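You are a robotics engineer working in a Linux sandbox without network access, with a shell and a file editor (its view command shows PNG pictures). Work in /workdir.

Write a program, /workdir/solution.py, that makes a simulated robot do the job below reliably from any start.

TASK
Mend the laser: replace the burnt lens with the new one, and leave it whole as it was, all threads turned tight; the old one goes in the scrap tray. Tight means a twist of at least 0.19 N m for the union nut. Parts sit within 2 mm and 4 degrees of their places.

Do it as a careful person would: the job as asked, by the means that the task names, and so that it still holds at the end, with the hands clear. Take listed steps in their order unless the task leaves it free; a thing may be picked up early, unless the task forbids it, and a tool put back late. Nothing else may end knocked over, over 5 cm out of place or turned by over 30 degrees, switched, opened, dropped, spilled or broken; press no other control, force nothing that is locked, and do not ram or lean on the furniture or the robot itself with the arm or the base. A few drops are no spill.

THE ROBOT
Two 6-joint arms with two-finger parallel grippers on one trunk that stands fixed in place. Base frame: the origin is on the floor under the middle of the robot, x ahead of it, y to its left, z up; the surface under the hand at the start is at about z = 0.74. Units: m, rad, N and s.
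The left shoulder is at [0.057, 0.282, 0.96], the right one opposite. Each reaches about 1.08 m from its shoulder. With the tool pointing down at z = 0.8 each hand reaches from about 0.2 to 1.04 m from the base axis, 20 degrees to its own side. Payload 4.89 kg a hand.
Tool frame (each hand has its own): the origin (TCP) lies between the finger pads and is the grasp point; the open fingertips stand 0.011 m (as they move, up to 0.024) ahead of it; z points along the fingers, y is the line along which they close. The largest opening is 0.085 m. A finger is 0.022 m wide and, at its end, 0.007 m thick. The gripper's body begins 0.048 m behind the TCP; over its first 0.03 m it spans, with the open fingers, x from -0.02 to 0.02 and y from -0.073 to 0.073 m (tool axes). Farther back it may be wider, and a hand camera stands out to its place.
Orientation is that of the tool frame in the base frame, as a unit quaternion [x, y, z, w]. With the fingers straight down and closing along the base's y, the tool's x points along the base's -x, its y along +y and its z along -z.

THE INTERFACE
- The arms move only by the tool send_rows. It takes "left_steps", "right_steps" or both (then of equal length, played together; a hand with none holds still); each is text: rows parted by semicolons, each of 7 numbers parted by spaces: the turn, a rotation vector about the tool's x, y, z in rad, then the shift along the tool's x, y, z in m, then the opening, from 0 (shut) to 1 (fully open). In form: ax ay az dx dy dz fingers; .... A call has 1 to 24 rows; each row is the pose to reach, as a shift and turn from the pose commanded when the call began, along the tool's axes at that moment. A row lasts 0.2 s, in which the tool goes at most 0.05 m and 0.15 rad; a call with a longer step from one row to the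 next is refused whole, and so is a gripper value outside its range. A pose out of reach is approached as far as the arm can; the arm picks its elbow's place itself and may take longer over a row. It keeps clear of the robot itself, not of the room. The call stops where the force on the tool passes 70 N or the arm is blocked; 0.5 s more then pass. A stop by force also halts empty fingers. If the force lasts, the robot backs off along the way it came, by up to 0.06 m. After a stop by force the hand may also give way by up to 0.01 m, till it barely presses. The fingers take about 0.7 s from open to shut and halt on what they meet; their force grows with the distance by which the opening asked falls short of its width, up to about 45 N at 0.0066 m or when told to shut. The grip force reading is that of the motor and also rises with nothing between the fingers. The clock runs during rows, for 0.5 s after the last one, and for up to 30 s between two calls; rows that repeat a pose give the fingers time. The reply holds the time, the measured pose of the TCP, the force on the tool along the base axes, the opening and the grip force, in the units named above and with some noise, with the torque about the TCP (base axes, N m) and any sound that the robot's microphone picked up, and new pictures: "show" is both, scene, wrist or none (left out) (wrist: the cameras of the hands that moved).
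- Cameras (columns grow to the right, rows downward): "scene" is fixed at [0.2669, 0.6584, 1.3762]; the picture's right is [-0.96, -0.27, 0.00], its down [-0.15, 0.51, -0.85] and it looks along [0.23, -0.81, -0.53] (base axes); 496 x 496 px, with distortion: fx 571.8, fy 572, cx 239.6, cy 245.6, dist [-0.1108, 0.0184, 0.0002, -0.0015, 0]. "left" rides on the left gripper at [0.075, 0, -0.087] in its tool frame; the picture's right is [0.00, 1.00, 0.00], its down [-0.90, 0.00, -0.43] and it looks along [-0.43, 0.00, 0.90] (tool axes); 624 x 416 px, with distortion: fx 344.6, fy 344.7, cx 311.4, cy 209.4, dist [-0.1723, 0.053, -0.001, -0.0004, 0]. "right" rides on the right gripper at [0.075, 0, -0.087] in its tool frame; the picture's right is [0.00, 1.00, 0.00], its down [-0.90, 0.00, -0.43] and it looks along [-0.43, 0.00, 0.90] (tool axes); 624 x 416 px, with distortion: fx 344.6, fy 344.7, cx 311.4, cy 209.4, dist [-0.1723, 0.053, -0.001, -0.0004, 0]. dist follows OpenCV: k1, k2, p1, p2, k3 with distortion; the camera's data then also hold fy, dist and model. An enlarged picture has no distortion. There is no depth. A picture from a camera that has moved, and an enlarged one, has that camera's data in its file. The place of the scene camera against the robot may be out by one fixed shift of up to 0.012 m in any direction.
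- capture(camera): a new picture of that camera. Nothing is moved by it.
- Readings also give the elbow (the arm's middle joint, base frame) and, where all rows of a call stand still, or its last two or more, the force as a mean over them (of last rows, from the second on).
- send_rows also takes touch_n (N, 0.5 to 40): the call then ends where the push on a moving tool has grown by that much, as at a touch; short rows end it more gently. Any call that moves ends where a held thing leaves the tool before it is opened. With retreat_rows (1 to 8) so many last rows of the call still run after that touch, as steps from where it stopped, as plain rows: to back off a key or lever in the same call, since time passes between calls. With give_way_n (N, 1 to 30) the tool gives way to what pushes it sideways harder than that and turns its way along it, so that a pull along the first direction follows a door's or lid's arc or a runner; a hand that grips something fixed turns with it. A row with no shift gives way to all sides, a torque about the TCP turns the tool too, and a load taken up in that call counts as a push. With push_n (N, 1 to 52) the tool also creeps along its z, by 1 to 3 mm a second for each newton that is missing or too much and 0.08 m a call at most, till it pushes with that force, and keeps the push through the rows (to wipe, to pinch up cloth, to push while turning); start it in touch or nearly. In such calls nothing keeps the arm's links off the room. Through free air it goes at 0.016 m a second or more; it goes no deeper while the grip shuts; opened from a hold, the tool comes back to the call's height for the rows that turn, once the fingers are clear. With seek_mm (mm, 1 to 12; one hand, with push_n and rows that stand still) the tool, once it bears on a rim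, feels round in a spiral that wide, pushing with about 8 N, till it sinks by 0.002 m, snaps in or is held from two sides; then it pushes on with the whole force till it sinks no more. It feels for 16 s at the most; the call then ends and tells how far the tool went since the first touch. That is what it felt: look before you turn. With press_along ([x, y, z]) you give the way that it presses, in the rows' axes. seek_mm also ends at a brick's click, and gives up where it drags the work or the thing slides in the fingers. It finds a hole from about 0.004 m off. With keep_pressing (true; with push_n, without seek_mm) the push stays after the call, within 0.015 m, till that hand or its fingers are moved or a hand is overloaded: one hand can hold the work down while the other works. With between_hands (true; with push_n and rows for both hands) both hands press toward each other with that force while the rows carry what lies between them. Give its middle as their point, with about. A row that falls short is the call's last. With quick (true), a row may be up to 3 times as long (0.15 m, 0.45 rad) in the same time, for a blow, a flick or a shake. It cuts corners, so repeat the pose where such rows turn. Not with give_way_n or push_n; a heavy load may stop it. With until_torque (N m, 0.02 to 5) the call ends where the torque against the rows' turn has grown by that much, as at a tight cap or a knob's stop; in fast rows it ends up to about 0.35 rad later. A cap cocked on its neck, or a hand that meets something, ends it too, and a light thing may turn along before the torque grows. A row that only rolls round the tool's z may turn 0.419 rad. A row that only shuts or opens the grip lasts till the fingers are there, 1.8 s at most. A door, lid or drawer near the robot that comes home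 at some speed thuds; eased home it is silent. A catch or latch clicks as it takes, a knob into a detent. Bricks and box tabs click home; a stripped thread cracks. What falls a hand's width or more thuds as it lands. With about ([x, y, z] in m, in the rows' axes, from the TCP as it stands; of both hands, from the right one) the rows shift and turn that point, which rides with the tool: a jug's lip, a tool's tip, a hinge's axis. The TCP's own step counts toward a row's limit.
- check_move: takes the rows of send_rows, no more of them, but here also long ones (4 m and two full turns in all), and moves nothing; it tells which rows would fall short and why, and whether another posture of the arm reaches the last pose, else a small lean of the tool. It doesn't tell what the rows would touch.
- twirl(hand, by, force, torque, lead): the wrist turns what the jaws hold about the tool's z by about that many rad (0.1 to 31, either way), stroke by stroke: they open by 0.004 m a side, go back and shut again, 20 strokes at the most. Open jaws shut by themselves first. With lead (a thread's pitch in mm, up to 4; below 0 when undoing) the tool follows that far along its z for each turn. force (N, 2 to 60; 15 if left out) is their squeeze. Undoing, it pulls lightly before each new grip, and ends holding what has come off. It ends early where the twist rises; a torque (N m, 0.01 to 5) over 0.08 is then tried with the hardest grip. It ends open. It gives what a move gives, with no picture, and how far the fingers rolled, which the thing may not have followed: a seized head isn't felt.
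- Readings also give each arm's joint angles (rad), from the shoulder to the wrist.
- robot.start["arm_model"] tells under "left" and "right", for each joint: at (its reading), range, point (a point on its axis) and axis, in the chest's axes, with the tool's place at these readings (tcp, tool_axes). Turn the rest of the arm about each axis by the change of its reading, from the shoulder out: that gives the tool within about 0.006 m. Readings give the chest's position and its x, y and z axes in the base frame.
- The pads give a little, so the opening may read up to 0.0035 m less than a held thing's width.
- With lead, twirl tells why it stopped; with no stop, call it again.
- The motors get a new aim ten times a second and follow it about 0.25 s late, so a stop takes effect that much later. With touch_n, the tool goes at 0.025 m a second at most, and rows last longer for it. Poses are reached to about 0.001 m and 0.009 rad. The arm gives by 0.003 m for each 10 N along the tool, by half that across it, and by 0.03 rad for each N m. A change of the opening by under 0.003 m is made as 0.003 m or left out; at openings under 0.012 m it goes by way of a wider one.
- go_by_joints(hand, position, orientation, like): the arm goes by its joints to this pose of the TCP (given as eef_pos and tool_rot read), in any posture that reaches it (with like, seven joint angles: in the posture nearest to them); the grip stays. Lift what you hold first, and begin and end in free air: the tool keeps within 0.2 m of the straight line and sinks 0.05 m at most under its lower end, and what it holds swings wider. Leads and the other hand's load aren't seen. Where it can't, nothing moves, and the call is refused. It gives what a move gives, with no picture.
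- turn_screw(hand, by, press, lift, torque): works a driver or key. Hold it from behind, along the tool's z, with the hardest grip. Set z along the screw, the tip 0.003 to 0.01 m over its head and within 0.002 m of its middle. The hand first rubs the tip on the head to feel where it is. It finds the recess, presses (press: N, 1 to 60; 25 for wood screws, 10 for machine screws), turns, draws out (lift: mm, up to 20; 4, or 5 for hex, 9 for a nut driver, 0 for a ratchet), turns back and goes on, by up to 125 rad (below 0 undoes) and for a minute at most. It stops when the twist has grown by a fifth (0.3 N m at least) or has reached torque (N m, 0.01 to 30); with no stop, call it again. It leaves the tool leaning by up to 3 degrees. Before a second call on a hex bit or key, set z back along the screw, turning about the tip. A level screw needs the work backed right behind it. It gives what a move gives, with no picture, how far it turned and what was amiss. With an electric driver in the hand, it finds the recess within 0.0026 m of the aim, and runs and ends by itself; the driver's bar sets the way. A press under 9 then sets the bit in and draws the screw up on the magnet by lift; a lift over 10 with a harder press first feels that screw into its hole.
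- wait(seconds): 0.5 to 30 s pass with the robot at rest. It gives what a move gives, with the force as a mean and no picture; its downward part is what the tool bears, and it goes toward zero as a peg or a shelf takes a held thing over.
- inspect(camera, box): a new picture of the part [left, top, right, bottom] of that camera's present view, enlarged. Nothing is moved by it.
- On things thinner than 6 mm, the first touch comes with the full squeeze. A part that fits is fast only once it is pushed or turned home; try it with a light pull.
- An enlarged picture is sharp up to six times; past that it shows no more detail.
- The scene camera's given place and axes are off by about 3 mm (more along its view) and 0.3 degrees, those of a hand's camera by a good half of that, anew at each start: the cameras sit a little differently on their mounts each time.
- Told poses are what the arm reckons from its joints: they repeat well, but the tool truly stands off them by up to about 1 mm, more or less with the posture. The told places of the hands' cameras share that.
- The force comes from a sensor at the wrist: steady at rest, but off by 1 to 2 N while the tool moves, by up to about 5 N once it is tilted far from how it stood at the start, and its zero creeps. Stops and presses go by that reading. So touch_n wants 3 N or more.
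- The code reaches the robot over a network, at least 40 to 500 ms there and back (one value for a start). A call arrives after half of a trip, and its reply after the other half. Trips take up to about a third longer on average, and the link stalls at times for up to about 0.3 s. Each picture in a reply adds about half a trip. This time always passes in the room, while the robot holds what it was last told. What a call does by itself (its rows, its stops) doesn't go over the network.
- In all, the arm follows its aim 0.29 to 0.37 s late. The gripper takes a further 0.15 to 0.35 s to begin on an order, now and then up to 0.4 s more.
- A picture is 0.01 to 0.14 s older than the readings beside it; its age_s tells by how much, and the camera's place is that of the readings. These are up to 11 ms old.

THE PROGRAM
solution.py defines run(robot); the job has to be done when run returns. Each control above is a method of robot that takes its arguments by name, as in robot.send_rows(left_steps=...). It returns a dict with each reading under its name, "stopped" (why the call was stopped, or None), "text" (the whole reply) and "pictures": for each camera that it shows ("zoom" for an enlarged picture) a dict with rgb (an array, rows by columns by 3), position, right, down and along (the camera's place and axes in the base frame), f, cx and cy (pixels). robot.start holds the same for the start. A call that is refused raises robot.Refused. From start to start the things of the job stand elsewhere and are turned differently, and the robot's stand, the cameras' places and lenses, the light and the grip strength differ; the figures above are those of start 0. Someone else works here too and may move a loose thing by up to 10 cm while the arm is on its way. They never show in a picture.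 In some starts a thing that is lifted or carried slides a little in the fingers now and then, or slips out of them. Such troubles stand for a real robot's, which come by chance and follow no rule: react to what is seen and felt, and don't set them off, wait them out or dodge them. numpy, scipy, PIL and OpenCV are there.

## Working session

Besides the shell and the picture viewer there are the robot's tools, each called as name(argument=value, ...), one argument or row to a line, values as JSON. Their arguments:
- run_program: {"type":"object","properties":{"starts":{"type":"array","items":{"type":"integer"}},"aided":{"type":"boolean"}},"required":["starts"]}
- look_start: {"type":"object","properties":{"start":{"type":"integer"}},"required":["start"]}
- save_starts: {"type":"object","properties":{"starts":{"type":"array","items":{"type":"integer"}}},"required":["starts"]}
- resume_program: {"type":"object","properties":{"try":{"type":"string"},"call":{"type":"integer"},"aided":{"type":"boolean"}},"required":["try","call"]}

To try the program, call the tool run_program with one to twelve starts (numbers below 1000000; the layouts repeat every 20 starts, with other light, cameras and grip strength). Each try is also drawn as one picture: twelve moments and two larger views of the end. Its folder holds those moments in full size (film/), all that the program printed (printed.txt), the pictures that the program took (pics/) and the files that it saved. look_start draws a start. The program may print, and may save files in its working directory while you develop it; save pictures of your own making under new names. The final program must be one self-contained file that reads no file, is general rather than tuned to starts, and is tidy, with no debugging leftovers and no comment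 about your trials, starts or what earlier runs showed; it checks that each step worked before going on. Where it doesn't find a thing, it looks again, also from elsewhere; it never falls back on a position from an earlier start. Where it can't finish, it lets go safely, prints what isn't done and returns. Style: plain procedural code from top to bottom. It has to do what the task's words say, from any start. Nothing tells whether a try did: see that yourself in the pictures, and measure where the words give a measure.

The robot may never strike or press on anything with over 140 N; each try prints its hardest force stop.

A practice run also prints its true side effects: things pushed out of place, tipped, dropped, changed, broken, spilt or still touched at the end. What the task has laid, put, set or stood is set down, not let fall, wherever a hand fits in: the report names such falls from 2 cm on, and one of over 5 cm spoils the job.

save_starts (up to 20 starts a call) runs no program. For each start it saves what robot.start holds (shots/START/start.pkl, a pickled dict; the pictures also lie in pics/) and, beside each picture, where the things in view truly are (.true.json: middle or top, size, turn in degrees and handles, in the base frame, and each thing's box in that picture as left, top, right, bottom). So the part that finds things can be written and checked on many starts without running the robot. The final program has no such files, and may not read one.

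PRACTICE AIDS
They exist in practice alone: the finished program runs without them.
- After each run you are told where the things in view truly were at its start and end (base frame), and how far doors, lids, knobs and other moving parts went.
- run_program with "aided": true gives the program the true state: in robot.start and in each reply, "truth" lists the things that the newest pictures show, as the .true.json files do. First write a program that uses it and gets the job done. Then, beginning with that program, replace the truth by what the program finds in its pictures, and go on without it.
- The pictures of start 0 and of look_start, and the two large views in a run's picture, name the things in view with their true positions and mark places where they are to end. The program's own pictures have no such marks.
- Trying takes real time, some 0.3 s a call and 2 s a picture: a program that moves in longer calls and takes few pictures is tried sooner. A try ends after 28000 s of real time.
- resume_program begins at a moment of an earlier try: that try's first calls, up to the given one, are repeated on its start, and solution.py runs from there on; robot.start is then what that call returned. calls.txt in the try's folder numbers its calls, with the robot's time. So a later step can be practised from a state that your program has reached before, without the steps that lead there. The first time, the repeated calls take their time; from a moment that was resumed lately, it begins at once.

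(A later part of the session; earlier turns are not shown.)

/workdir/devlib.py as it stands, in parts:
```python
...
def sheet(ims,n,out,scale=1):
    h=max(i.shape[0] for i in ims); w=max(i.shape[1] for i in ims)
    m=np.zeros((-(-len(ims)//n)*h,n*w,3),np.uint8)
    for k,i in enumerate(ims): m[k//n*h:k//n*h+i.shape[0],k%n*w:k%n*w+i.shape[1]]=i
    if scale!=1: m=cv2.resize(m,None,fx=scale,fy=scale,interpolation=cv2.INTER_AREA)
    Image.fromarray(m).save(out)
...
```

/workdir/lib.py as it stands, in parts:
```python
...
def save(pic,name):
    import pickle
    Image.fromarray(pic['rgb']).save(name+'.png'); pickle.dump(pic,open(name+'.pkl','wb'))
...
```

run_program(
  starts=[110,111,112,113,114,115,116,117,118,119],
)

```text
start 110: the program ran to its end; ended at 521 s after 295 calls; force stops 0; side effects: none; picture: runs/040_start110/film.png
truly, at the start (base frame, m): new lens middle [0.597, 0.034, 0.748], turned 78.0 degrees; outer cone middle [0.53, -0.085, 0.876], turned -90.0 degrees; union nut middle [0.53, -0.085, 0.839], turned -90.0 degrees; scrap tray top [0.639, -0.128, 0.744], turned 81.0 degrees; blue tray middle [0.605, 0.258, 0.757], turned -90.0 degrees; nozzle tip middle [0.455, 0.212, 0.756], turned 90.0 degrees; nozzle tip middle [0.455, 0.162, 0.756], turned 90.0 degrees; black sample mount middle [0.55, -0.35, 0.75], turned -90.0 degrees; nozzle tip middle [0.405, 0.212, 0.756], turned 90.0 degrees; sample box left back ear middle [0.599, -0.439, 0.741], turned to 0.0 degrees (shut 90.0, open 0.0); sample box left side middle [0.503, -0.439, 0.741], turned to 0.0 degrees (shut 90.0, open 0.0); green sample mount middle [0.44, -0.35, 0.75], turned -90.0 degrees; nozzle tip middle [0.405, 0.162, 0.756], turned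 90.0 degrees; sample box left lid wing middle [0.693, -0.448, 0.741], turned to 0.0 degrees (shut 90.0, open 0.0); sample box left front ear middle [0.406, -0.439, 0.741], turned to 0.0 degrees (shut 90.0, open 0.0); sample box back wall middle [0.6, -0.55, 0.741], turned to -0.0 degrees (shut 90.0, open 0.0)
truly, at the end (base frame, m): new lens middle [0.53, -0.085, 0.823], turned 78.0 degrees; inner cone middle [0.529, -0.084, 0.867], turned -90.0 degrees; outer cone middle [0.529, -0.084, 0.876], turned -90.0 degrees; union nut middle [0.53, -0.085, 0.839], turned -90.0 degrees; burnt lens middle [0.638, -0.127, 0.752], turned -64.0 degrees; scrap tray top [0.639, -0.128, 0.744], turned 81.0 degrees; scrap tray middle [0.639, -0.128, 0.752], turned -99.0 degrees; nozzle tip middle [0.455, 0.162, 0.756], turned 90.0 degrees; head leaflet middle [0.866, -0.098, 0.873], turned -93.0 degrees; black sample mount middle [0.55, -0.35, 0.75], turned -90.0 degrees; nozzle tip middle [0.405, 0.162, 0.756], turned 90.0 degrees; green sample mount middle [0.44, -0.35, 0.75], turned -90.0 degrees; nozzle tip middle [0.355, 0.162, 0.756], turned 90.0 degrees; nozzle tip middle [0.455, 0.212, 0.756], turned 90.0 degrees; nozzle tip middle [0.405, 0.212, 0.756], turned 90.0 degrees; nozzle tip middle [0.355, 0.212, 0.756], turned 90.0 degrees
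truly, parts that move: sample box left back ear turns from 90 (shut) to 0 (open) degrees: 0 at the start, 0 to 0 on the way, 0 at the end; sample box left side turns from 90 (shut) to 0 (open) degrees: 0 at the start, 0 to 0 on the way, 0 at the end; sample box left lid wing turns from 90 (shut) to 0 (open) degrees: 0 at the start, 0 to 0 on the way, 0 at the end; sample box left front ear turns from 90 (shut) to 0 (open) degrees: 0 at the start, 0 to 0 on the way, 0 at the end; sample box back wall turns from 90 (shut) to 0 (open) degrees: -0 at the start, -0 to -0 on the way, -0 at the end; sample box front wall turns from 90 (shut) to 0 (open) degrees: -0 at the start, -0 to -0 on the way, -0 at the end; sample box wall top turns from 90 (shut) to 0 (open) degrees: 0 at the start, 0 to 0 on the way, 0 at the end
The nut is on its seat and tight at 0.59 N m.
The laser is mended.

start 111: the program ran to its end; ended at 514 s after 297 calls; force stops 0; side effects: none; picture: runs/040_start111/film.png
truly, at the start (base frame, m): new lens middle [0.62, 0.089, 0.748], turned 39.0 degrees; outer cone middle [0.53, 0.065, 0.876], turned -90.0 degrees; union nut middle [0.53, 0.065, 0.839], turned -90.0 degrees; scrap tray top [0.651, -0.093, 0.744], turned 100.0 degrees; black sample mount middle [0.55, -0.2, 0.75], turned -90.0 degrees; green sample mount middle [0.44, -0.2, 0.75], turned -90.0 degrees; scrap tray middle [0.651, -0.093, 0.752], turned -80.0 degrees; blue tray middle [0.605, 0.408, 0.757], turned -90.0 degrees; sample box left side middle [0.503, -0.289, 0.741], turned to 0.0 degrees (shut 90.0, open 0.0); sample box left back ear middle [0.599, -0.289, 0.741], turned to 0.0 degrees (shut 90.0, open 0.0); nozzle tip middle [0.455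, 0.312, 0.756], turned 90.0 degrees; nozzle tip middle [0.455, 0.362, 0.756], turned 90.0 degrees; sample box left front ear middle [0.406, -0.289, 0.741], turned to 0.0 degrees (shut 90.0, open 0.0); sample box left lid wing middle [0.693, -0.298, 0.741], turned to 0.0 degrees (shut 90.0, open 0.0); nozzle tip middle [0.405, 0.312, 0.756], turned 90.0 degrees; nozzle tip middle [0.405, 0.362, 0.756], turned 90.0 degrees
truly, at the end (base frame, m): new lens middle [0.53, 0.065, 0.823], turned 39.0 degrees; inner cone middle [0.53, 0.064, 0.867], turned -90.0 degrees; outer cone middle [0.53, 0.064, 0.876], turned -90.0 degrees; union nut middle [0.53, 0.065, 0.839], turned -90.0 degrees; burnt lens middle [0.65, -0.093, 0.752], turned -116.0 degrees; scrap tray top [0.651, -0.093, 0.744], turned 100.0 degrees; scrap tray middle [0.651, -0.093, 0.752], turned -80.0 degrees; head leaflet middle [0.848, 0.076, 0.873], turned -84.0 degrees; nozzle tip middle [0.455, 0.312, 0.756], turned 90.0 degrees; nozzle tip middle [0.455, 0.362, 0.756], turned 90.0 degrees; nozzle tip middle [0.405, 0.362, 0.756], turned 90.0 degrees; black sample mount middle [0.55, -0.2, 0.75], turned -90.0 degrees; nozzle tip middle [0.405, 0.312, 0.756], turned 90.0 degrees; nozzle tip middle [0.355, 0.362, 0.756], turned 90.0 degrees; green sample mount middle [0.44, -0.2, 0.75], turned -90.0 degrees; blue tray middle [0.605, 0.408, 0.757], turned -90.0 degrees
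truly, parts that move: sample box left side turns from 90 (shut) to 0 (open) degrees: 0 at the start, 0 to 0 on the way, 0 at the end; sample box left back ear turns from 90 (shut) to 0 (open) degrees: 0 at the start, 0 to 0 on the way, 0 at the end; sample box left front ear turns from 90 (shut) to 0 (open) degrees: 0 at the start, 0 to 0 on the way, 0 at the end; sample box left lid wing turns from 90 (shut) to 0 (open) degrees: 0 at the start, 0 to 0 on the way, 0 at the end; sample box lid turns from 90 (shut) to 0 (open) degrees: 0 at the start, 0 to 0 on the way, 0 at the end; sample box back wall turns from 90 (shut) to 0 (open) degrees: -0 at the start, -0 to -0 on the way, -0 at the end; sample box lid flap turns from 90 (shut) to 0 (open) degrees: 0 at the start, 0 to 0 on the way, 0 at the end
The nut is on its seat and tight at 0.43 N m.
The laser is mended.

start 112: the program ran to its end; ended at 570 s after 298 calls; force stops 0; side effects: none; picture: runs/040_start112/film.png
truly, at the start (base frame, m): new lens middle [0.335, 0.007, 0.748], turned 103.0 degrees; outer cone middle [0.43, -0.035, 0.876], turned -90.0 degrees; union nut middle [0.43, -0.035, 0.839], turned -90.0 degrees; scrap tray top [0.556, -0.12, 0.744], turned 87.0 degrees; sample box left lid wing middle [0.593, -0.398, 0.741], turned to 0.0 degrees (shut 90.0, open 0.0); blue tray middle [0.505, 0.308, 0.757], turned -90.0 degrees; sample box left back ear middle [0.499, -0.389, 0.741], turned to 0.0 degrees (shut 90.0, open 0.0); sample box lid middle [0.591, -0.5, 0.741], turned to 0.0 degrees (shut 90.0, open 0.0); black sample mount middle [0.45, -0.3, 0.75], turned -90.0 degrees; nozzle tip middle [0.355, 0.212, 0.756], turned 90.0 degrees; sample box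 back wall middle [0.5, -0.5, 0.741], turned to -0.0 degrees (shut 90.0, open 0.0); nozzle tip middle [0.355, 0.262, 0.756], turned 90.0 degrees; box leaflet middle [0.819, -0.5, 0.873], turned -90.0 degrees; sample box lid flap middle [0.677, -0.5, 0.741], turned to 0.0 degrees (shut 90.0, open 0.0); sample box left side middle [0.403, -0.389, 0.741], turned to 0.0 degrees (shut 90.0, open 0.0); nozzle tip middle [0.305, 0.212, 0.756], turned 90.0 degrees
truly, at the end (base frame, m): inner cone middle [0.43, -0.035, 0.867], turned -90.0 degrees; outer cone middle [0.43, -0.035, 0.876], turned -90.0 degrees; union nut middle [0.43, -0.035, 0.839], turned 83.0 degrees; burnt lens middle [0.555, -0.119, 0.752], turned -64.0 degrees; scrap tray top [0.556, -0.12, 0.744], turned 87.0 degrees; scrap tray middle [0.556, -0.12, 0.752], turned -93.0 degrees; nozzle tip middle [0.355, 0.212, 0.756], turned 90.0 degrees; head leaflet middle [0.764, -0.017, 0.873], turned -81.0 degrees; black sample mount middle [0.45, -0.3, 0.75], turned -90.0 degrees; nozzle tip middle [0.305, 0.212, 0.756], turned 90.0 degrees; green sample mount middle [0.34, -0.3, 0.75], turned -90.0 degrees; nozzle tip middle [0.255, 0.212, 0.756], turned 90.0 degrees; nozzle tip middle [0.355, 0.262, 0.756], turned 90.0 degrees; blue tray middle [0.505, 0.308, 0.757], turned -90.0 degrees; nozzle tip middle [0.305, 0.262, 0.756], turned 90.0 degrees; nozzle tip middle [0.255, 0.262, 0.756], turned 90.0 degrees
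truly, parts that move: sample box left lid wing turns from 90 (shut) to 0 (open) degrees: 0 at the start, 0 to 0 on the way, 0 at the end; sample box left back ear turns from 90 (shut) to 0 (open) degrees: 0 at the start, 0 to 0 on the way, 0 at the end; sample box lid turns from 90 (shut) to 0 (open) degrees: 0 at the start, 0 to 0 on the way, 0 at the end; sample box back wall turns from 90 (shut) to 0 (open) degrees: -0 at the start, -0 to -0 on the way, -0 at the end; sample box lid flap turns from 90 (shut) to 0 (open) degrees: 0 at the start, 0 to 0 on the way, 0 at the end; sample box left side turns from 90 (shut) to 0 (open) degrees: 0 at the start, 0 to 0 on the way, 0 at the end; sample box right lid wing turns from 90 (shut) to 0 (open) degrees: 0 at the start, 0 to 0 on the way, 0 at the end; sample box right back ear turns from 90 (shut) to 0 (open) degrees: 0 at the start, 0 to 0 on the way, 0 at the end
The nut is on its seat and tight at 0.43 N m.
The laser is mended.

start 113: the program ran to its end; ended at 618 s after 316 calls; force stops 0; side effects: none; picture: runs/040_start113/film.png
truly, at the start (base frame, m): new lens middle [0.359, 0.138, 0.748], turned -152.0 degrees; outer cone middle [0.48, 0.065, 0.876], turned -90.0 degrees; union nut middle [0.48, 0.065, 0.839], turned -90.0 degrees; scrap tray top [0.593, -0.087, 0.744], turned 69.0 degrees; sample box left lid wing middle [0.643, -0.298, 0.741], turned to 0.0 degrees (shut 90.0, open 0.0); sample box left back ear middle [0.549, -0.289, 0.741], turned to 0.0 degrees (shut 90.0, open 0.0); black sample mount middle [0.5, -0.2, 0.75], turned -90.0 degrees; sample box lid middle [0.641, -0.4, 0.741], turned to 0.0 degrees (shut 90.0, open 0.0); scrap tray middle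 [0.593, -0.087, 0.752], turned -111.0 degrees; sample box left side middle [0.453, -0.289, 0.741], turned to 0.0 degrees (shut 90.0, open 0.0); sample box back wall middle [0.55, -0.4, 0.741], turned to -0.0 degrees (shut 90.0, open 0.0); sample box lid flap middle [0.727, -0.4, 0.741], turned to 0.0 degrees (shut 90.0, open 0.0); box leaflet middle [0.869, -0.4, 0.873], turned -90.0 degrees; sample box middle [0.453, -0.4, 0.741], turned -90.0 degrees; blue tray middle [0.555, 0.408, 0.757], turned -90.0 degrees; sample box right lid wing middle [0.643, -0.502, 0.741], turned to 0.0 degrees (shut 90.0, open 0.0)
truly, at the end (base frame, m): inner cone middle [0.48, 0.065, 0.867], turned -107.0 degrees; outer cone middle [0.48, 0.065, 0.876], turned -107.0 degrees; union nut middle [0.48, 0.065, 0.839], turned 82.0 degrees; burnt lens middle [0.593, -0.087, 0.752], turned -64.0 degrees; scrap tray top [0.593, -0.087, 0.744], turned 69.0 degrees; scrap tray middle [0.593, -0.087, 0.752], turned -111.0 degrees; nozzle tip middle [0.405, 0.312, 0.756], turned 90.0 degrees; head leaflet middle [0.808, 0.087, 0.873], turned -88.0 degrees; black sample mount middle [0.5, -0.2, 0.75], turned -90.0 degrees; nozzle tip middle [0.355, 0.312, 0.756], turned 90.0 degrees; green sample mount middle [0.39, -0.2, 0.75], turned -90.0 degrees; nozzle tip middle [0.405, 0.362, 0.756], turned 90.0 degrees; blue tray middle [0.555, 0.408, 0.757], turned -90.0 degrees; nozzle tip middle [0.355, 0.362, 0.756], turned 90.0 degrees
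truly, parts that move: sample box left lid wing turns from 90 (shut) to 0 (open) degrees: 0 at the start, 0 to 0 on the way, 0 at the end; sample box left back ear turns from 90 (shut) to 0 (open) degrees: 0 at the start, 0 to 0 on the way, 0 at the end; sample box lid turns from 90 (shut) to 0 (open) degrees: 0 at the start, 0 to 0 on the way, 0 at the end; sample box left side turns from 90 (shut) to 0 (open) degrees: 0 at the start, 0 to 0 on the way, 0 at the end; sample box back wall turns from 90 (shut) to 0 (open) degrees: -0 at the start, -0 to -0 on the way, -0 at the end; sample box lid flap turns from 90 (shut) to 0 (open) degrees: 0 at the start, 0 to 0 on the way, 0 at the end; sample box right lid wing turns from 90 (shut) to 0 (open) degrees: 0 at the start, 0 to 0 on the way, 0 at the end; sample box left front ear turns from 90 (shut) to 0 (open) degrees: 0 at the start, 0 to 0 on the way, 0 at the end
The nut is on its seat and tight at 0.42 N m.
The laser is mended.

start 114: the program ran to its end; ended at 626 s after 326 calls; force stops 0; side effects: none; picture: runs/040_start114/film.png
truly, at the start (base frame, m): new lens middle [0.467, 0.149, 0.748], turned 4.0 degrees; outer cone middle [0.43, 0.015, 0.876], turned -90.0 degrees; union nut middle [0.43, 0.015, 0.839], turned -90.0 degrees; scrap tray top [0.507, -0.143, 0.744], turned 85.0 degrees; sample box left lid wing middle [0.593, -0.348, 0.741], turned to 0.0 degrees (shut 90.0, open 0.0); scrap tray middle [0.507, -0.143, 0.752], turned -95.0 degrees; head leaflet middle [0.756, 0.024, 0.873], turned -93.0 degrees; black sample mount middle [0.45, -0.25, 0.75], turned -90.0 degrees; sample box left back ear middle [0.499, -0.339, 0.741], turned to 0.0 degrees (shut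 90.0, open 0.0); box leaflet middle [0.819, -0.45, 0.873], turned -90.0 degrees; sample box lid flap middle [0.677, -0.45, 0.741], turned to 0.0 degrees (shut 90.0, open 0.0); sample box lid middle [0.591, -0.45, 0.741], turned to 0.0 degrees (shut 90.0, open 0.0); blue tray middle [0.505, 0.358, 0.757], turned -90.0 degrees; nozzle tip middle [0.355, 0.262, 0.756], turned 90.0 degrees; nozzle tip middle [0.355, 0.312, 0.756], turned 90.0 degrees; sample box left side middle [0.403, -0.339, 0.741], turned to 0.0 degrees (shut 90.0, open 0.0)
truly, at the end (base frame, m): new lens middle [0.43, 0.015, 0.823], turned 5.0 degrees; inner cone middle [0.43, 0.015, 0.867], turned -90.0 degrees; outer cone middle [0.43, 0.015, 0.876], turned -90.0 degrees; union nut middle [0.43, 0.015, 0.839], turned 89.0 degrees; burnt lens middle [0.505, -0.151, 0.752], turned -133.0 degrees; scrap tray top [0.507, -0.143, 0.744], turned 85.0 degrees; scrap tray middle [0.507, -0.143, 0.752], turned -95.0 degrees; head leaflet middle [0.756, 0.024, 0.873], turned -93.0 degrees; nozzle tip middle [0.355, 0.262, 0.756], turned 90.0 degrees; black sample mount middle [0.45, -0.25, 0.75], turned -90.0 degrees; nozzle tip middle [0.305, 0.262, 0.756], turned 90.0 degrees; blue tray middle [0.505, 0.358, 0.757], turned -90.0 degrees; green sample mount middle [0.34, -0.25, 0.75], turned -90.0 degrees; nozzle tip middle [0.255, 0.262, 0.756], turned 90.0 degrees; nozzle tip middle [0.355, 0.312, 0.756], turned 90.0 degrees; nozzle tip middle [0.305, 0.312, 0.756], turned 90.0 degrees
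truly, parts that move: sample box left lid wing turns from 90 (shut) to 0 (open) degrees: 0 at the start, 0 to 0 on the way, 0 at the end; sample box left back ear turns from 90 (shut) to 0 (open) degrees: 0 at the start, 0 to 0 on the way, 0 at the end; sample box lid flap turns from 90 (shut) to 0 (open) degrees: 0 at the start, 0 to 0 on the way, 0 at the end; sample box lid turns from 90 (shut) to 0 (open) degrees: 0 at the start, 0 to 0 on the way, 0 at the end; sample box left side turns from 90 (shut) to 0 (open) degrees: 0 at the start, 0 to 0 on the way, 0 at the end; sample box back wall turns from 90 (shut) to 0 (open) degrees: -0 at the start, -0 to -0 on the way, -0 at the end; sample box left front ear turns from 90 (shut) to 0 (open) degrees: 0 at the start, 0 to 0 on the way, 0 at the end; sample box front wall turns from 90 (shut) to 0 (open) degrees: -0 at the start, -0 to -0 on the way, -0 at the end
The nut is on its seat and tight at 0.45 N m.
The laser is mended.

start 115: the program ran to its end; ended at 511 s after 304 calls; force stops 0; side effects: none; picture: runs/040_start115/film.png
truly, at the start (base frame, m): new lens middle [0.355, 0.017, 0.748], turned 11.0 degrees; outer cone middle [0.43, -0.035, 0.876], turned -90.0 degrees; union nut middle [0.43, -0.035, 0.839], turned -90.0 degrees; scrap tray top [0.49, -0.166, 0.744], turned 102.0 degrees; sample box left lid wing middle [0.593, -0.398, 0.741], turned to 0.0 degrees (shut 90.0, open 0.0); sample box left back ear middle [0.499, -0.389, 0.741], turned to 0.0 degrees (shut 90.0, open 0.0); sample box lid middle [0.591, -0.5, 0.741], turned to 0.0 degrees (shut 90.0, open 0.0); sample box back wall middle [0.5, -0.5, 0.741], turned to -0.0 degrees (shut 90.0, open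 0.0); sample box lid flap middle [0.677, -0.5, 0.741], turned to 0.0 degrees (shut 90.0, open 0.0); box leaflet middle [0.819, -0.5, 0.873], turned -90.0 degrees; black sample mount middle [0.45, -0.3, 0.75], turned -90.0 degrees; sample box left side middle [0.403, -0.389, 0.741], turned to 0.0 degrees (shut 90.0, open 0.0); sample box middle [0.403, -0.5, 0.741], turned -90.0 degrees; sample box right lid wing middle [0.593, -0.602, 0.741], turned to 0.0 degrees (shut 90.0, open 0.0); sample box right back ear middle [0.499, -0.611, 0.741], turned to 0.0 degrees (shut 90.0, open 0.0); scrap tray middle [0.49, -0.166, 0.752], turned -78.0 degrees
truly, at the end (base frame, m): new lens middle [0.43, -0.035, 0.823], turned 11.0 degrees; inner cone middle [0.43, -0.035, 0.867], turned -90.0 degrees; outer cone middle [0.43, -0.035, 0.876], turned -90.0 degrees; union nut middle [0.43, -0.035, 0.839], turned 81.0 degrees; burnt lens middle [0.491, -0.167, 0.752], turned -107.0 degrees; scrap tray top [0.49, -0.166, 0.744], turned 102.0 degrees; head leaflet middle [0.675, -0.048, 0.873], turned -89.0 degrees; scrap tray middle [0.49, -0.166, 0.752], turned -78.0 degrees; nozzle tip middle [0.355, 0.212, 0.756], turned 90.0 degrees; black sample mount middle [0.45, -0.3, 0.75], turned -90.0 degrees; nozzle tip middle [0.305, 0.212, 0.756], turned 90.0 degrees; green sample mount middle [0.34, -0.3, 0.75], turned -90.0 degrees; nozzle tip middle [0.255, 0.212, 0.756], turned 90.0 degrees; nozzle tip middle [0.355, 0.262, 0.756], turned 90.0 degrees; nozzle tip middle [0.305, 0.262, 0.756], turned 90.0 degrees; nozzle tip middle [0.255, 0.262, 0.756], turned 90.0 degrees
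truly, parts that move: sample box left lid wing turns from 90 (shut) to 0 (open) degrees: 0 at the start, 0 to 0 on the way, 0 at the end; sample box left back ear turns from 90 (shut) to 0 (open) degrees: 0 at the start, 0 to 0 on the way, 0 at the end; sample box lid turns from 90 (shut) to 0 (open) degrees: 0 at the start, 0 to 0 on the way, 0 at the end; sample box back wall turns from 90 (shut) to 0 (open) degrees: -0 at the start, -0 to -0 on the way, -0 at the end; sample box lid flap turns from 90 (shut) to 0 (open) degrees: 0 at the start, 0 to 0 on the way, 0 at the end; sample box left side turns from 90 (shut) to 0 (open) degrees: 0 at the start, 0 to 0 on the way, 0 at the end; sample box right lid wing turns from 90 (shut) to 0 (open) degrees: 0 at the start, 0 to 0 on the way, 0 at the end; sample box right back ear turns from 90 (shut) to 0 (open) degrees: 0 at the start, 0 to 0 on the way, 0 at the end
The nut is on its seat and tight at 0.52 N m.
The laser is mended.

start 116: the program ran to its end; ended at 608 s after 327 calls; force stops 0; side effects: none; picture: runs/040_start116/film.png
truly, at the start (base frame, m): new lens middle [0.471, 0.146, 0.748], turned -126.0 degrees; outer cone middle [0.48, 0.015, 0.876], turned -90.0 degrees; union nut middle [0.48, 0.015, 0.839], turned -90.0 degrees; scrap tray top [0.462, -0.139, 0.744], turned 79.0 degrees; blue tray middle [0.555, 0.358, 0.757], turned -90.0 degrees; black sample mount middle [0.5, -0.25, 0.75], turned -90.0 degrees; sample box left back ear middle [0.549, -0.339, 0.741], turned to 0.0 degrees (shut 90.0, open 0.0); sample box left side middle [0.453, -0.339, 0.741], turned to 0.0 degrees (shut 90.0, open 0.0); sample box left lid wing middle [0.643, -0.348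, 0.741], turned to 0.0 degrees (shut 90.0, open 0.0); head leaflet middle [0.821, 0.004, 0.873], turned -75.0 degrees; nozzle tip middle [0.405, 0.262, 0.756], turned 90.0 degrees; green sample mount middle [0.39, -0.25, 0.75], turned -90.0 degrees; nozzle tip middle [0.405, 0.312, 0.756], turned 90.0 degrees; scrap tray middle [0.462, -0.139, 0.752], turned -101.0 degrees; sample box back wall middle [0.55, -0.45, 0.741], turned to -0.0 degrees (shut 90.0, open 0.0); sample box lid middle [0.641, -0.45, 0.741], turned to 0.0 degrees (shut 90.0, open 0.0)
truly, at the end (base frame, m): new lens middle [0.48, 0.015, 0.823], turned -127.0 degrees; inner cone middle [0.48, 0.015, 0.867], turned -90.0 degrees; outer cone middle [0.48, 0.015, 0.876], turned -90.0 degrees; union nut middle [0.48, 0.015, 0.839], turned 83.0 degrees; burnt lens middle [0.462, -0.14, 0.752], turned -81.0 degrees; scrap tray top [0.462, -0.139, 0.744], turned 79.0 degrees; scrap tray middle [0.462, -0.139, 0.752], turned -101.0 degrees; nozzle tip middle [0.405, 0.262, 0.756], turned 90.0 degrees; black sample mount middle [0.5, -0.25, 0.75], turned -90.0 degrees; nozzle tip middle [0.355, 0.262, 0.756], turned 90.0 degrees; head leaflet middle [0.821, 0.004, 0.873], turned -75.0 degrees; green sample mount middle [0.39, -0.25, 0.75], turned -90.0 degrees; blue tray middle [0.555, 0.358, 0.757], turned -90.0 degrees; nozzle tip middle [0.405, 0.312, 0.756], turned 90.0 degrees; nozzle tip middle [0.305, 0.262, 0.756], turned 90.0 degrees; nozzle tip middle [0.355, 0.312, 0.756], turned 90.0 degrees
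truly, parts that move: sample box left back ear turns from 90 (shut) to 0 (open) degrees: 0 at the start, 0 to 0 on the way, 0 at the end; sample box left side turns from 90 (shut) to 0 (open) degrees: 0 at the start, 0 to 0 on the way, 0 at the end; sample box left lid wing turns from 90 (shut) to 0 (open) degrees: 0 at the start, 0 to 0 on the way, 0 at the end; sample box back wall turns from 90 (shut) to 0 (open) degrees: -0 at the start, -0 to -0 on the way, -0 at the end; sample box lid turns from 90 (shut) to 0 (open) degrees: 0 at the start, 0 to 0 on the way, 0 at the end; sample box left front ear turns from 90 (shut) to 0 (open) degrees: 0 at the start, 0 to 0 on the way, 0 at the end; sample box front wall turns from 90 (shut) to 0 (open) degrees: -0 at the start, -0 to -0 on the way, -0 at the end; sample box wall top turns from 90 (shut) to 0 (open) degrees: 0 at the start, 0 to 0 on the way, 0 at the end
The nut is on its seat and tight at 0.49 N m.
The laser is mended.

start 117: the program ran to its end; ended at 808 s after 392 calls; force stops 0; side effects: none; picture: runs/040_start117/film.png
truly, at the start (base frame, m): new lens middle [0.269, 0.061, 0.748], turned -67.0 degrees; outer cone middle [0.43, 0.015, 0.876], turned -90.0 degrees; union nut middle [0.43, 0.015, 0.839], turned -90.0 degrees; scrap tray top [0.461, -0.138, 0.744], turned 76.0 degrees; head leaflet middle [0.699, 0.013, 0.873], turned -89.0 degrees; box leaflet middle [0.819, -0.45, 0.873], turned -90.0 degrees; sample box left lid wing middle [0.593, -0.348, 0.741], turned to 0.0 degrees (shut 90.0, open 0.0); blue tray middle [0.505, 0.358, 0.757], turned -90.0 degrees; sample box left back ear middle [0.499, -0.339, 0.741], turned to 0.0 degrees (shut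 90.0, open 0.0); black sample mount middle [0.45, -0.25, 0.75], turned -90.0 degrees; sample box lid middle [0.591, -0.45, 0.741], turned to 0.0 degrees (shut 90.0, open 0.0); sample box lid flap middle [0.677, -0.45, 0.741], turned to 0.0 degrees (shut 90.0, open 0.0); sample box back wall middle [0.5, -0.45, 0.741], turned to -0.0 degrees (shut 90.0, open 0.0); scrap tray middle [0.461, -0.138, 0.752], turned -104.0 degrees; sample box left side middle [0.403, -0.339, 0.741], turned to 0.0 degrees (shut 90.0, open 0.0)
truly, at the end (base frame, m): inner cone middle [0.429, 0.016, 0.867], turned -140.0 degrees; outer cone middle [0.429, 0.016, 0.876], turned -140.0 degrees; union nut middle [0.43, 0.015, 0.839], turned 94.0 degrees; burnt lens middle [0.461, -0.138, 0.752], turned -21.0 degrees; scrap tray top [0.461, -0.138, 0.744], turned 76.0 degrees; scrap tray middle [0.461, -0.138, 0.752], turned -104.0 degrees; head leaflet middle [0.699, 0.013, 0.873], turned -89.0 degrees; nozzle tip middle [0.355, 0.262, 0.756], turned 90.0 degrees; black sample mount middle [0.45, -0.25, 0.75], turned -90.0 degrees; nozzle tip middle [0.305, 0.262, 0.756], turned 90.0 degrees; blue tray middle [0.505, 0.358, 0.757], turned -90.0 degrees; green sample mount middle [0.34, -0.25, 0.75], turned -90.0 degrees; nozzle tip middle [0.355, 0.312, 0.756], turned 90.0 degrees; nozzle tip middle [0.305, 0.312, 0.756], turned 90.0 degrees
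truly, parts that move: sample box left lid wing turns from 90 (shut) to 0 (open) degrees: 0 at the start, 0 to 0 on the way, 0 at the end; sample box left back ear turns from 90 (shut) to 0 (open) degrees: 0 at the start, 0 to 0 on the way, 0 at the end; sample box lid turns from 90 (shut) to 0 (open) degrees: 0 at the start, 0 to 0 on the way, 0 at the end; sample box lid flap turns from 90 (shut) to 0 (open) degrees: 0 at the start, 0 to 0 on the way, 0 at the end; sample box back wall turns from 90 (shut) to 0 (open) degrees: -0 at the start, -0 to -0 on the way, -0 at the end; sample box left side turns from 90 (shut) to 0 (open) degrees: 0 at the start, 0 to 0 on the way, 0 at the end; sample box left front ear turns from 90 (shut) to 0 (open) degrees: 0 at the start, 0 to 0 on the way, 0 at the end; sample box front wall turns from 90 (shut) to 0 (open) degrees: -0 at the start, -0 to -0 on the way, -0 at the end
The nut is on its seat and tight at 0.42 N m.
The laser is mended.

start 118: the program ran to its end; ended at 536 s after 303 calls; force stops 0; side effects: none; picture: runs/040_start118/film.png
truly, at the start (base frame, m): new lens middle [0.411, 0.024, 0.748], turned -101.0 degrees; outer cone middle [0.48, -0.085, 0.876], turned -90.0 degrees; union nut middle [0.48, -0.085, 0.839], turned -90.0 degrees; scrap tray top [0.602, -0.209, 0.744], turned 93.0 degrees; black sample mount middle [0.5, -0.35, 0.75], turned -90.0 degrees; green sample mount middle [0.39, -0.35, 0.75], turned -90.0 degrees; scrap tray middle [0.602, -0.209, 0.752], turned -87.0 degrees; nozzle tip middle [0.405, 0.162, 0.756], turned 90.0 degrees; blue tray middle [0.555, 0.258, 0.757], turned -90.0 degrees; nozzle tip middle [0.405, 0.212, 0.756], turned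 90.0 degrees; sample box left side middle [0.453, -0.439, 0.741], turned to 0.0 degrees (shut 90.0, open 0.0); sample box left back ear middle [0.549, -0.439, 0.741], turned to 0.0 degrees (shut 90.0, open 0.0); nozzle tip middle [0.355, 0.162, 0.756], turned 90.0 degrees; head leaflet middle [0.791, -0.1, 0.873], turned -89.0 degrees; nozzle tip middle [0.355, 0.212, 0.756], turned 90.0 degrees; sample box left front ear middle [0.356, -0.439, 0.741], turned to 0.0 degrees (shut 90.0, open 0.0)
truly, at the end (base frame, m): new lens middle [0.48, -0.085, 0.823], turned -101.0 degrees; inner cone middle [0.481, -0.085, 0.867], turned -90.0 degrees; outer cone middle [0.481, -0.085, 0.876], turned -90.0 degrees; union nut middle [0.48, -0.085, 0.839], turned 87.0 degrees; burnt lens middle [0.602, -0.209, 0.752], turned -115.0 degrees; scrap tray top [0.602, -0.209, 0.744], turned 93.0 degrees; scrap tray middle [0.602, -0.209, 0.752], turned -87.0 degrees; head leaflet middle [0.791, -0.1, 0.873], turned -89.0 degrees; nozzle tip middle [0.405, 0.162, 0.756], turned 90.0 degrees; black sample mount middle [0.5, -0.35, 0.75], turned -90.0 degrees; nozzle tip middle [0.355, 0.162, 0.756], turned 90.0 degrees; green sample mount middle [0.39, -0.35, 0.75], turned -90.0 degrees; nozzle tip middle [0.305, 0.162, 0.756], turned 90.0 degrees; nozzle tip middle [0.405, 0.212, 0.756], turned 90.0 degrees; nozzle tip middle [0.355, 0.212, 0.756], turned 90.0 degrees; nozzle tip middle [0.305, 0.212, 0.756], turned 90.0 degrees
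truly, parts that move: sample box left side turns from 90 (shut) to 0 (open) degrees: 0 at the start, 0 to 0 on the way, 0 at the end; sample box left back ear turns from 90 (shut) to 0 (open) degrees: 0 at the start, 0 to 0 on the way, 0 at the end; sample box left front ear turns from 90 (shut) to 0 (open) degrees: 0 at the start, 0 to 0 on the way, 0 at the end; sample box left lid wing turns from 90 (shut) to 0 (open) degrees: 0 at the start, 0 to 0 on the way, 0 at the end; sample box lid turns from 90 (shut) to 0 (open) degrees: 0 at the start, 0 to 0 on the way, 0 at the end; sample box back wall turns from 90 (shut) to 0 (open) degrees: -0 at the start, -0 to -0 on the way, -0 at the end; sample box lid flap turns from 90 (shut) to 0 (open) degrees: 0 at the start, 0 to 0 on the way, 0 at the end
The nut is on its seat and tight at 0.49 N m.
The laser is mended.

start 119: the program ran to its end; ended at 567 s after 336 calls; force stops 0; side effects: none; picture: runs/040_start119/film.png
truly, at the start (base frame, m): new lens middle [0.389, 0.074, 0.748], turned 103.0 degrees; outer cone middle [0.48, 0.065, 0.876], turned -90.0 degrees; union nut middle [0.48, 0.065, 0.839], turned -90.0 degrees; scrap tray top [0.549, -0.075, 0.744], turned 65.0 degrees; black sample mount middle [0.5, -0.2, 0.75], turned -90.0 degrees; scrap tray middle [0.549, -0.075, 0.752], turned -115.0 degrees; sample box left back ear middle [0.549, -0.289, 0.741], turned to 0.0 degrees (shut 90.0, open 0.0); green sample mount middle [0.39, -0.2, 0.75], turned -90.0 degrees; sample box left side middle [0.453, -0.289, 0.741], turned to 0.0 degrees (shut 90.0, open 0.0); sample box left lid wing middle [0.643, -0.298, 0.741], turned to 0.0 degrees (shut 90.0, open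 0.0); head leaflet middle [0.758, 0.046, 0.873], turned -86.0 degrees; sample box left front ear middle [0.356, -0.289, 0.741], turned to 0.0 degrees (shut 90.0, open 0.0); sample box back wall middle [0.55, -0.4, 0.741], turned to -0.0 degrees (shut 90.0, open 0.0); sample box middle [0.453, -0.4, 0.741], turned -90.0 degrees; blue tray middle [0.555, 0.408, 0.757], turned -90.0 degrees; nozzle tip middle [0.405, 0.312, 0.756], turned 90.0 degrees
truly, at the end (base frame, m): new lens middle [0.48, 0.065, 0.823], turned 103.0 degrees; inner cone middle [0.48, 0.065, 0.867], turned -93.0 degrees; outer cone middle [0.48, 0.065, 0.876], turned -93.0 degrees; union nut middle [0.48, 0.065, 0.839], turned 88.0 degrees; burnt lens middle [0.548, -0.077, 0.752], turned -98.0 degrees; scrap tray top [0.549, -0.075, 0.744], turned 65.0 degrees; scrap tray middle [0.549, -0.075, 0.752], turned -115.0 degrees; head leaflet middle [0.758, 0.046, 0.873], turned -86.0 degrees; nozzle tip middle [0.405, 0.312, 0.756], turned 90.0 degrees; black sample mount middle [0.5, -0.2, 0.75], turned -90.0 degrees; nozzle tip middle [0.355, 0.312, 0.756], turned 90.0 degrees; green sample mount middle [0.39, -0.2, 0.75], turned -90.0 degrees; nozzle tip middle [0.305, 0.312, 0.756], turned 90.0 degrees; nozzle tip middle [0.405, 0.362, 0.756], turned 90.0 degrees; nozzle tip middle [0.355, 0.362, 0.756], turned 90.0 degrees; blue tray middle [0.555, 0.408, 0.757], turned -90.0 degrees
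truly, parts that move: sample box left back ear turns from 90 (shut) to 0 (open) degrees: 0 at the start, 0 to 0 on the way, 0 at the end; sample box left side turns from 90 (shut) to 0 (open) degrees: 0 at the start, 0 to 0 on the way, 0 at the end; sample box left lid wing turns from 90 (shut) to 0 (open) degrees: 0 at the start, 0 to 0 on the way, 0 at the end; sample box left front ear turns from 90 (shut) to 0 (open) degrees: 0 at the start, 0 to 0 on the way, 0 at the end; sample box back wall turns from 90 (shut) to 0 (open) degrees: -0 at the start, -0 to -0 on the way, -0 at the end; sample box lid turns from 90 (shut) to 0 (open) degrees: 0 at the start, 0 to 0 on the way, 0 at the end; sample box lid flap turns from 90 (shut) to 0 (open) degrees: 0 at the start, 0 to 0 on the way, 0 at the end
The nut is on its seat and tight at 0.49 N m.
The laser is mended.
```

View /workdir/runs/040_start117/film.png

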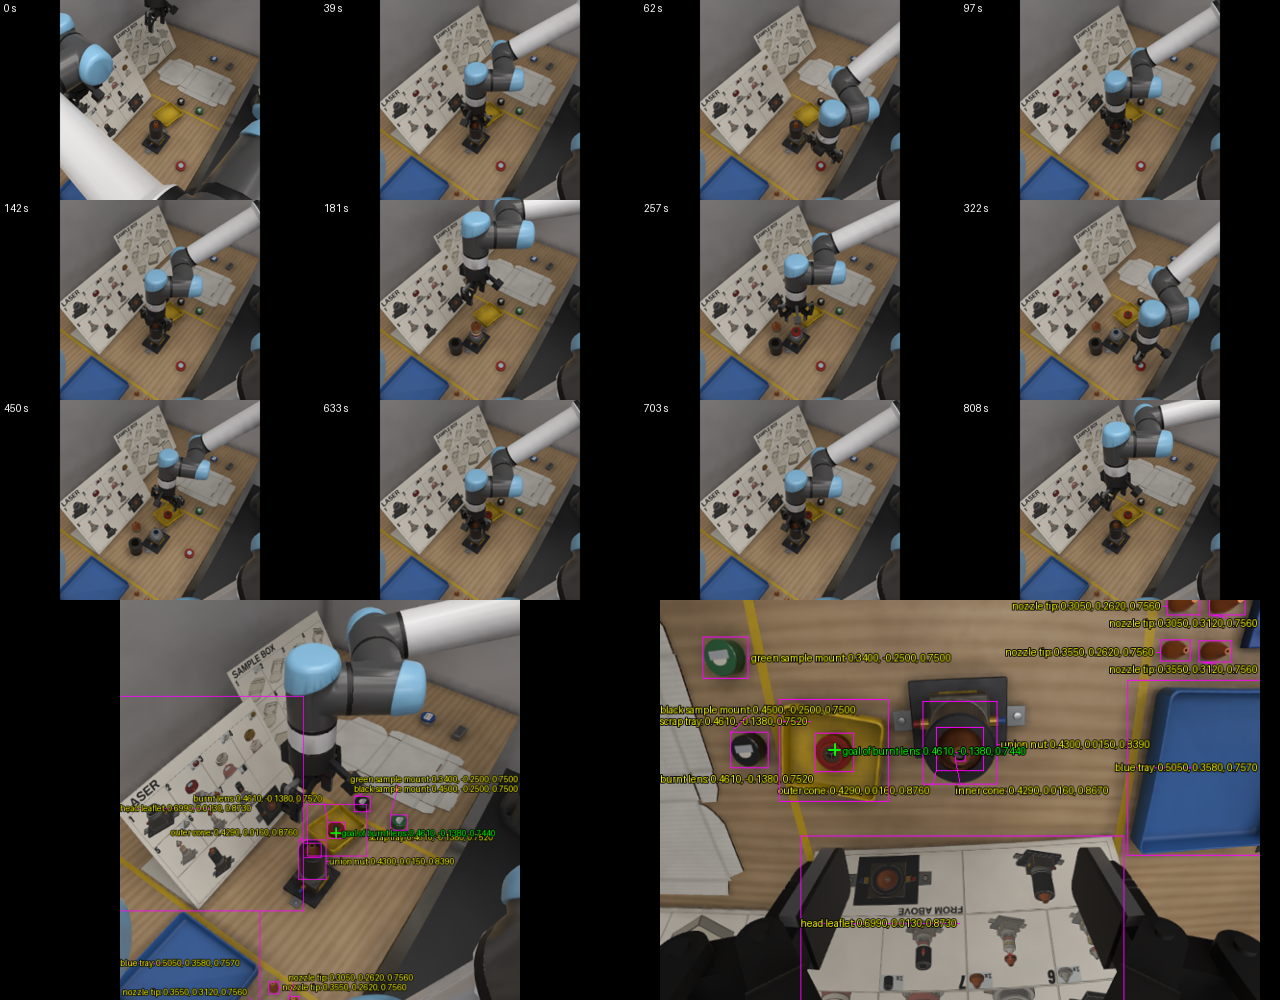

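```bash
cd /workdir; for s in 112 113 117; do ls runs/040_start$s/pics | grep png | wc -l; done; ls runs/040_start117/pics | grep png | tr '\n' ' '; ls runs/040_start117/film
```

```text
54
56
81
000_left.png 000_right.png 000_scene.png 005_right.png 007_right.png 010_right.png 012_right.png 015_right.png 019_right.png 029_right.png 033_right.png 035_right.png 041_right.png 044_right.png 048_right.png 052_right.png 104_right.png 110_right.png 113_right.png 115_right.png 119_right.png 121_right.png 130_right.png 134_right.png 145_right.png 148_right.png 151_right.png 153_right.png 163_right.png 165_right.png 169_right.png 179_right.png 185_right.png 188_right.png 194_right.png 196_right.png 202_right.png 207_right.png 211_right.png 213_right.png 219_right.png 221_right.png 225_right.png 230_right.png 232_right.png 236_right.png 241_right.png 243_right.png 249_right.png 254_right.png 260_right.png 264_right.png 266_right.png 269_right.png 274_right.png 277_right.png 280_right.png 285_right.png 287_right.png 293_right.png 298_right.png 301_right.png 311_right.png 313_right.png 319_right.png 321_right.png 327_right.png 332_right.png 335_right.png 345_right.png 347_right.png 349_right.png 354_right.png 356_right.png 362_right.png 367_right.png 370_right.png 380_right.png 382_right.png 440_right.png 442_right.png 00_0s.png
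01_39s.png
02_62s.png
03_97s.png
04_142s.png
05_181s.png
06_257s.png
07_322s.png
08_450s.png
09_633s.png
10_703s.png
11_808s.png
```

```bash
cd /workdir && cat > sheet2.py <<'E'
import sys,glob,os
from PIL import Image,ImageDraw
d,a,b=sys.argv[1],int(sys.argv[2]),int(sys.argv[3])
fs=[f for f in sorted(glob.glob(f'runs/{d}/pics/*_right.png')) if a<=int(os.path.basename(f)[:3])<=b]
W,H=260,173; C=6; R=(len(fs)+C-1)//C
im=Image.new('RGB',(W*C,H*R))
for i,f in enumerate(fs):
    t=Image.open(f).convert('RGB').resize((W,H)); ImageDraw.Draw(t).text((3,3),os.path.basename(f)[:3],fill=(0,255,0)); im.paste(t,(i%C*W,i//C*H))
im.save('/workdir/sheet.png')
E
python sheet2.py 040_start117 175 335; cat runs/040_start117/printed.txt | head
```

```text
The nut is on its seat and tight at 0.42 N m.
The laser is mended.
```

View /workdir/sheet.png

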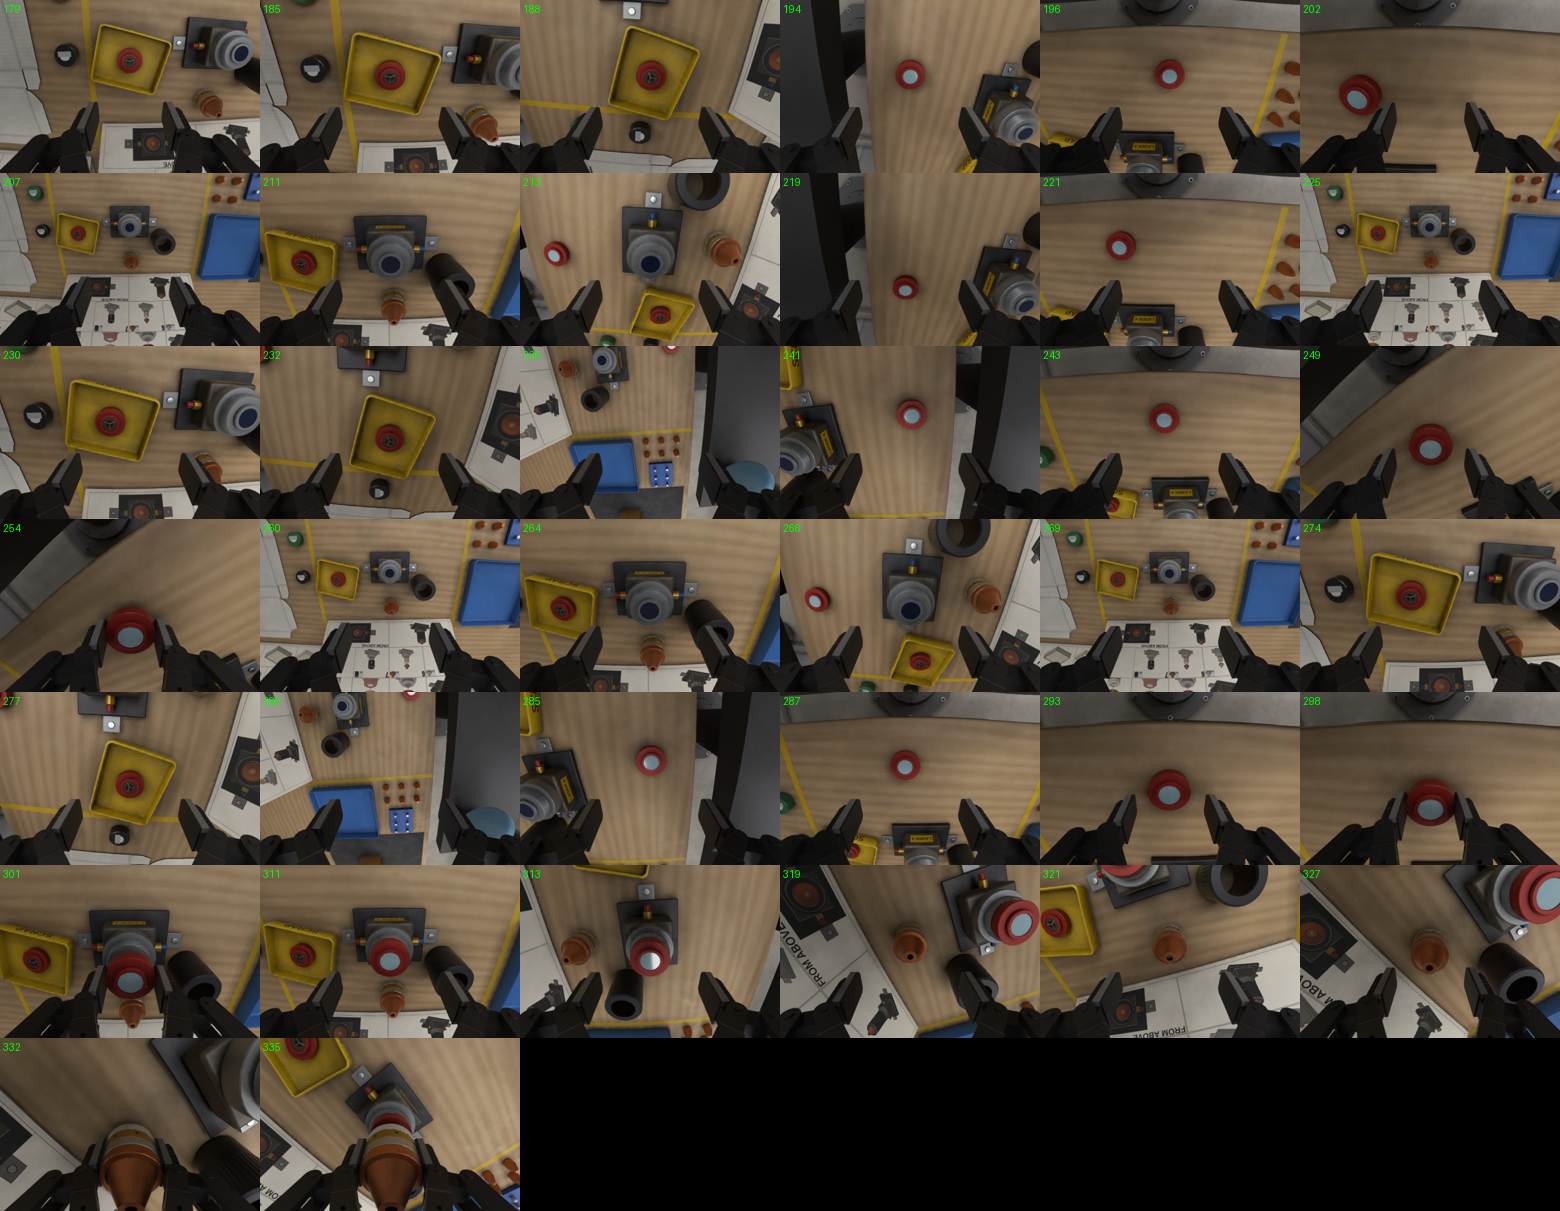

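```bash
cd /workdir && python sheet2.py 040_start112 170 245 && cp sheet.png s112.png && python sheet2.py 040_start113 170 265 && python -c "
from PIL import Image
a=Image.open('s112.png');b=Image.open('sheet.png');im=Image.new('RGB',(a.width,a.height+b.height+10));im.paste(a,(0,0));im.paste(b,(0,a.height+10));im.save('sheet.png')"
```

```text
(no output)
```

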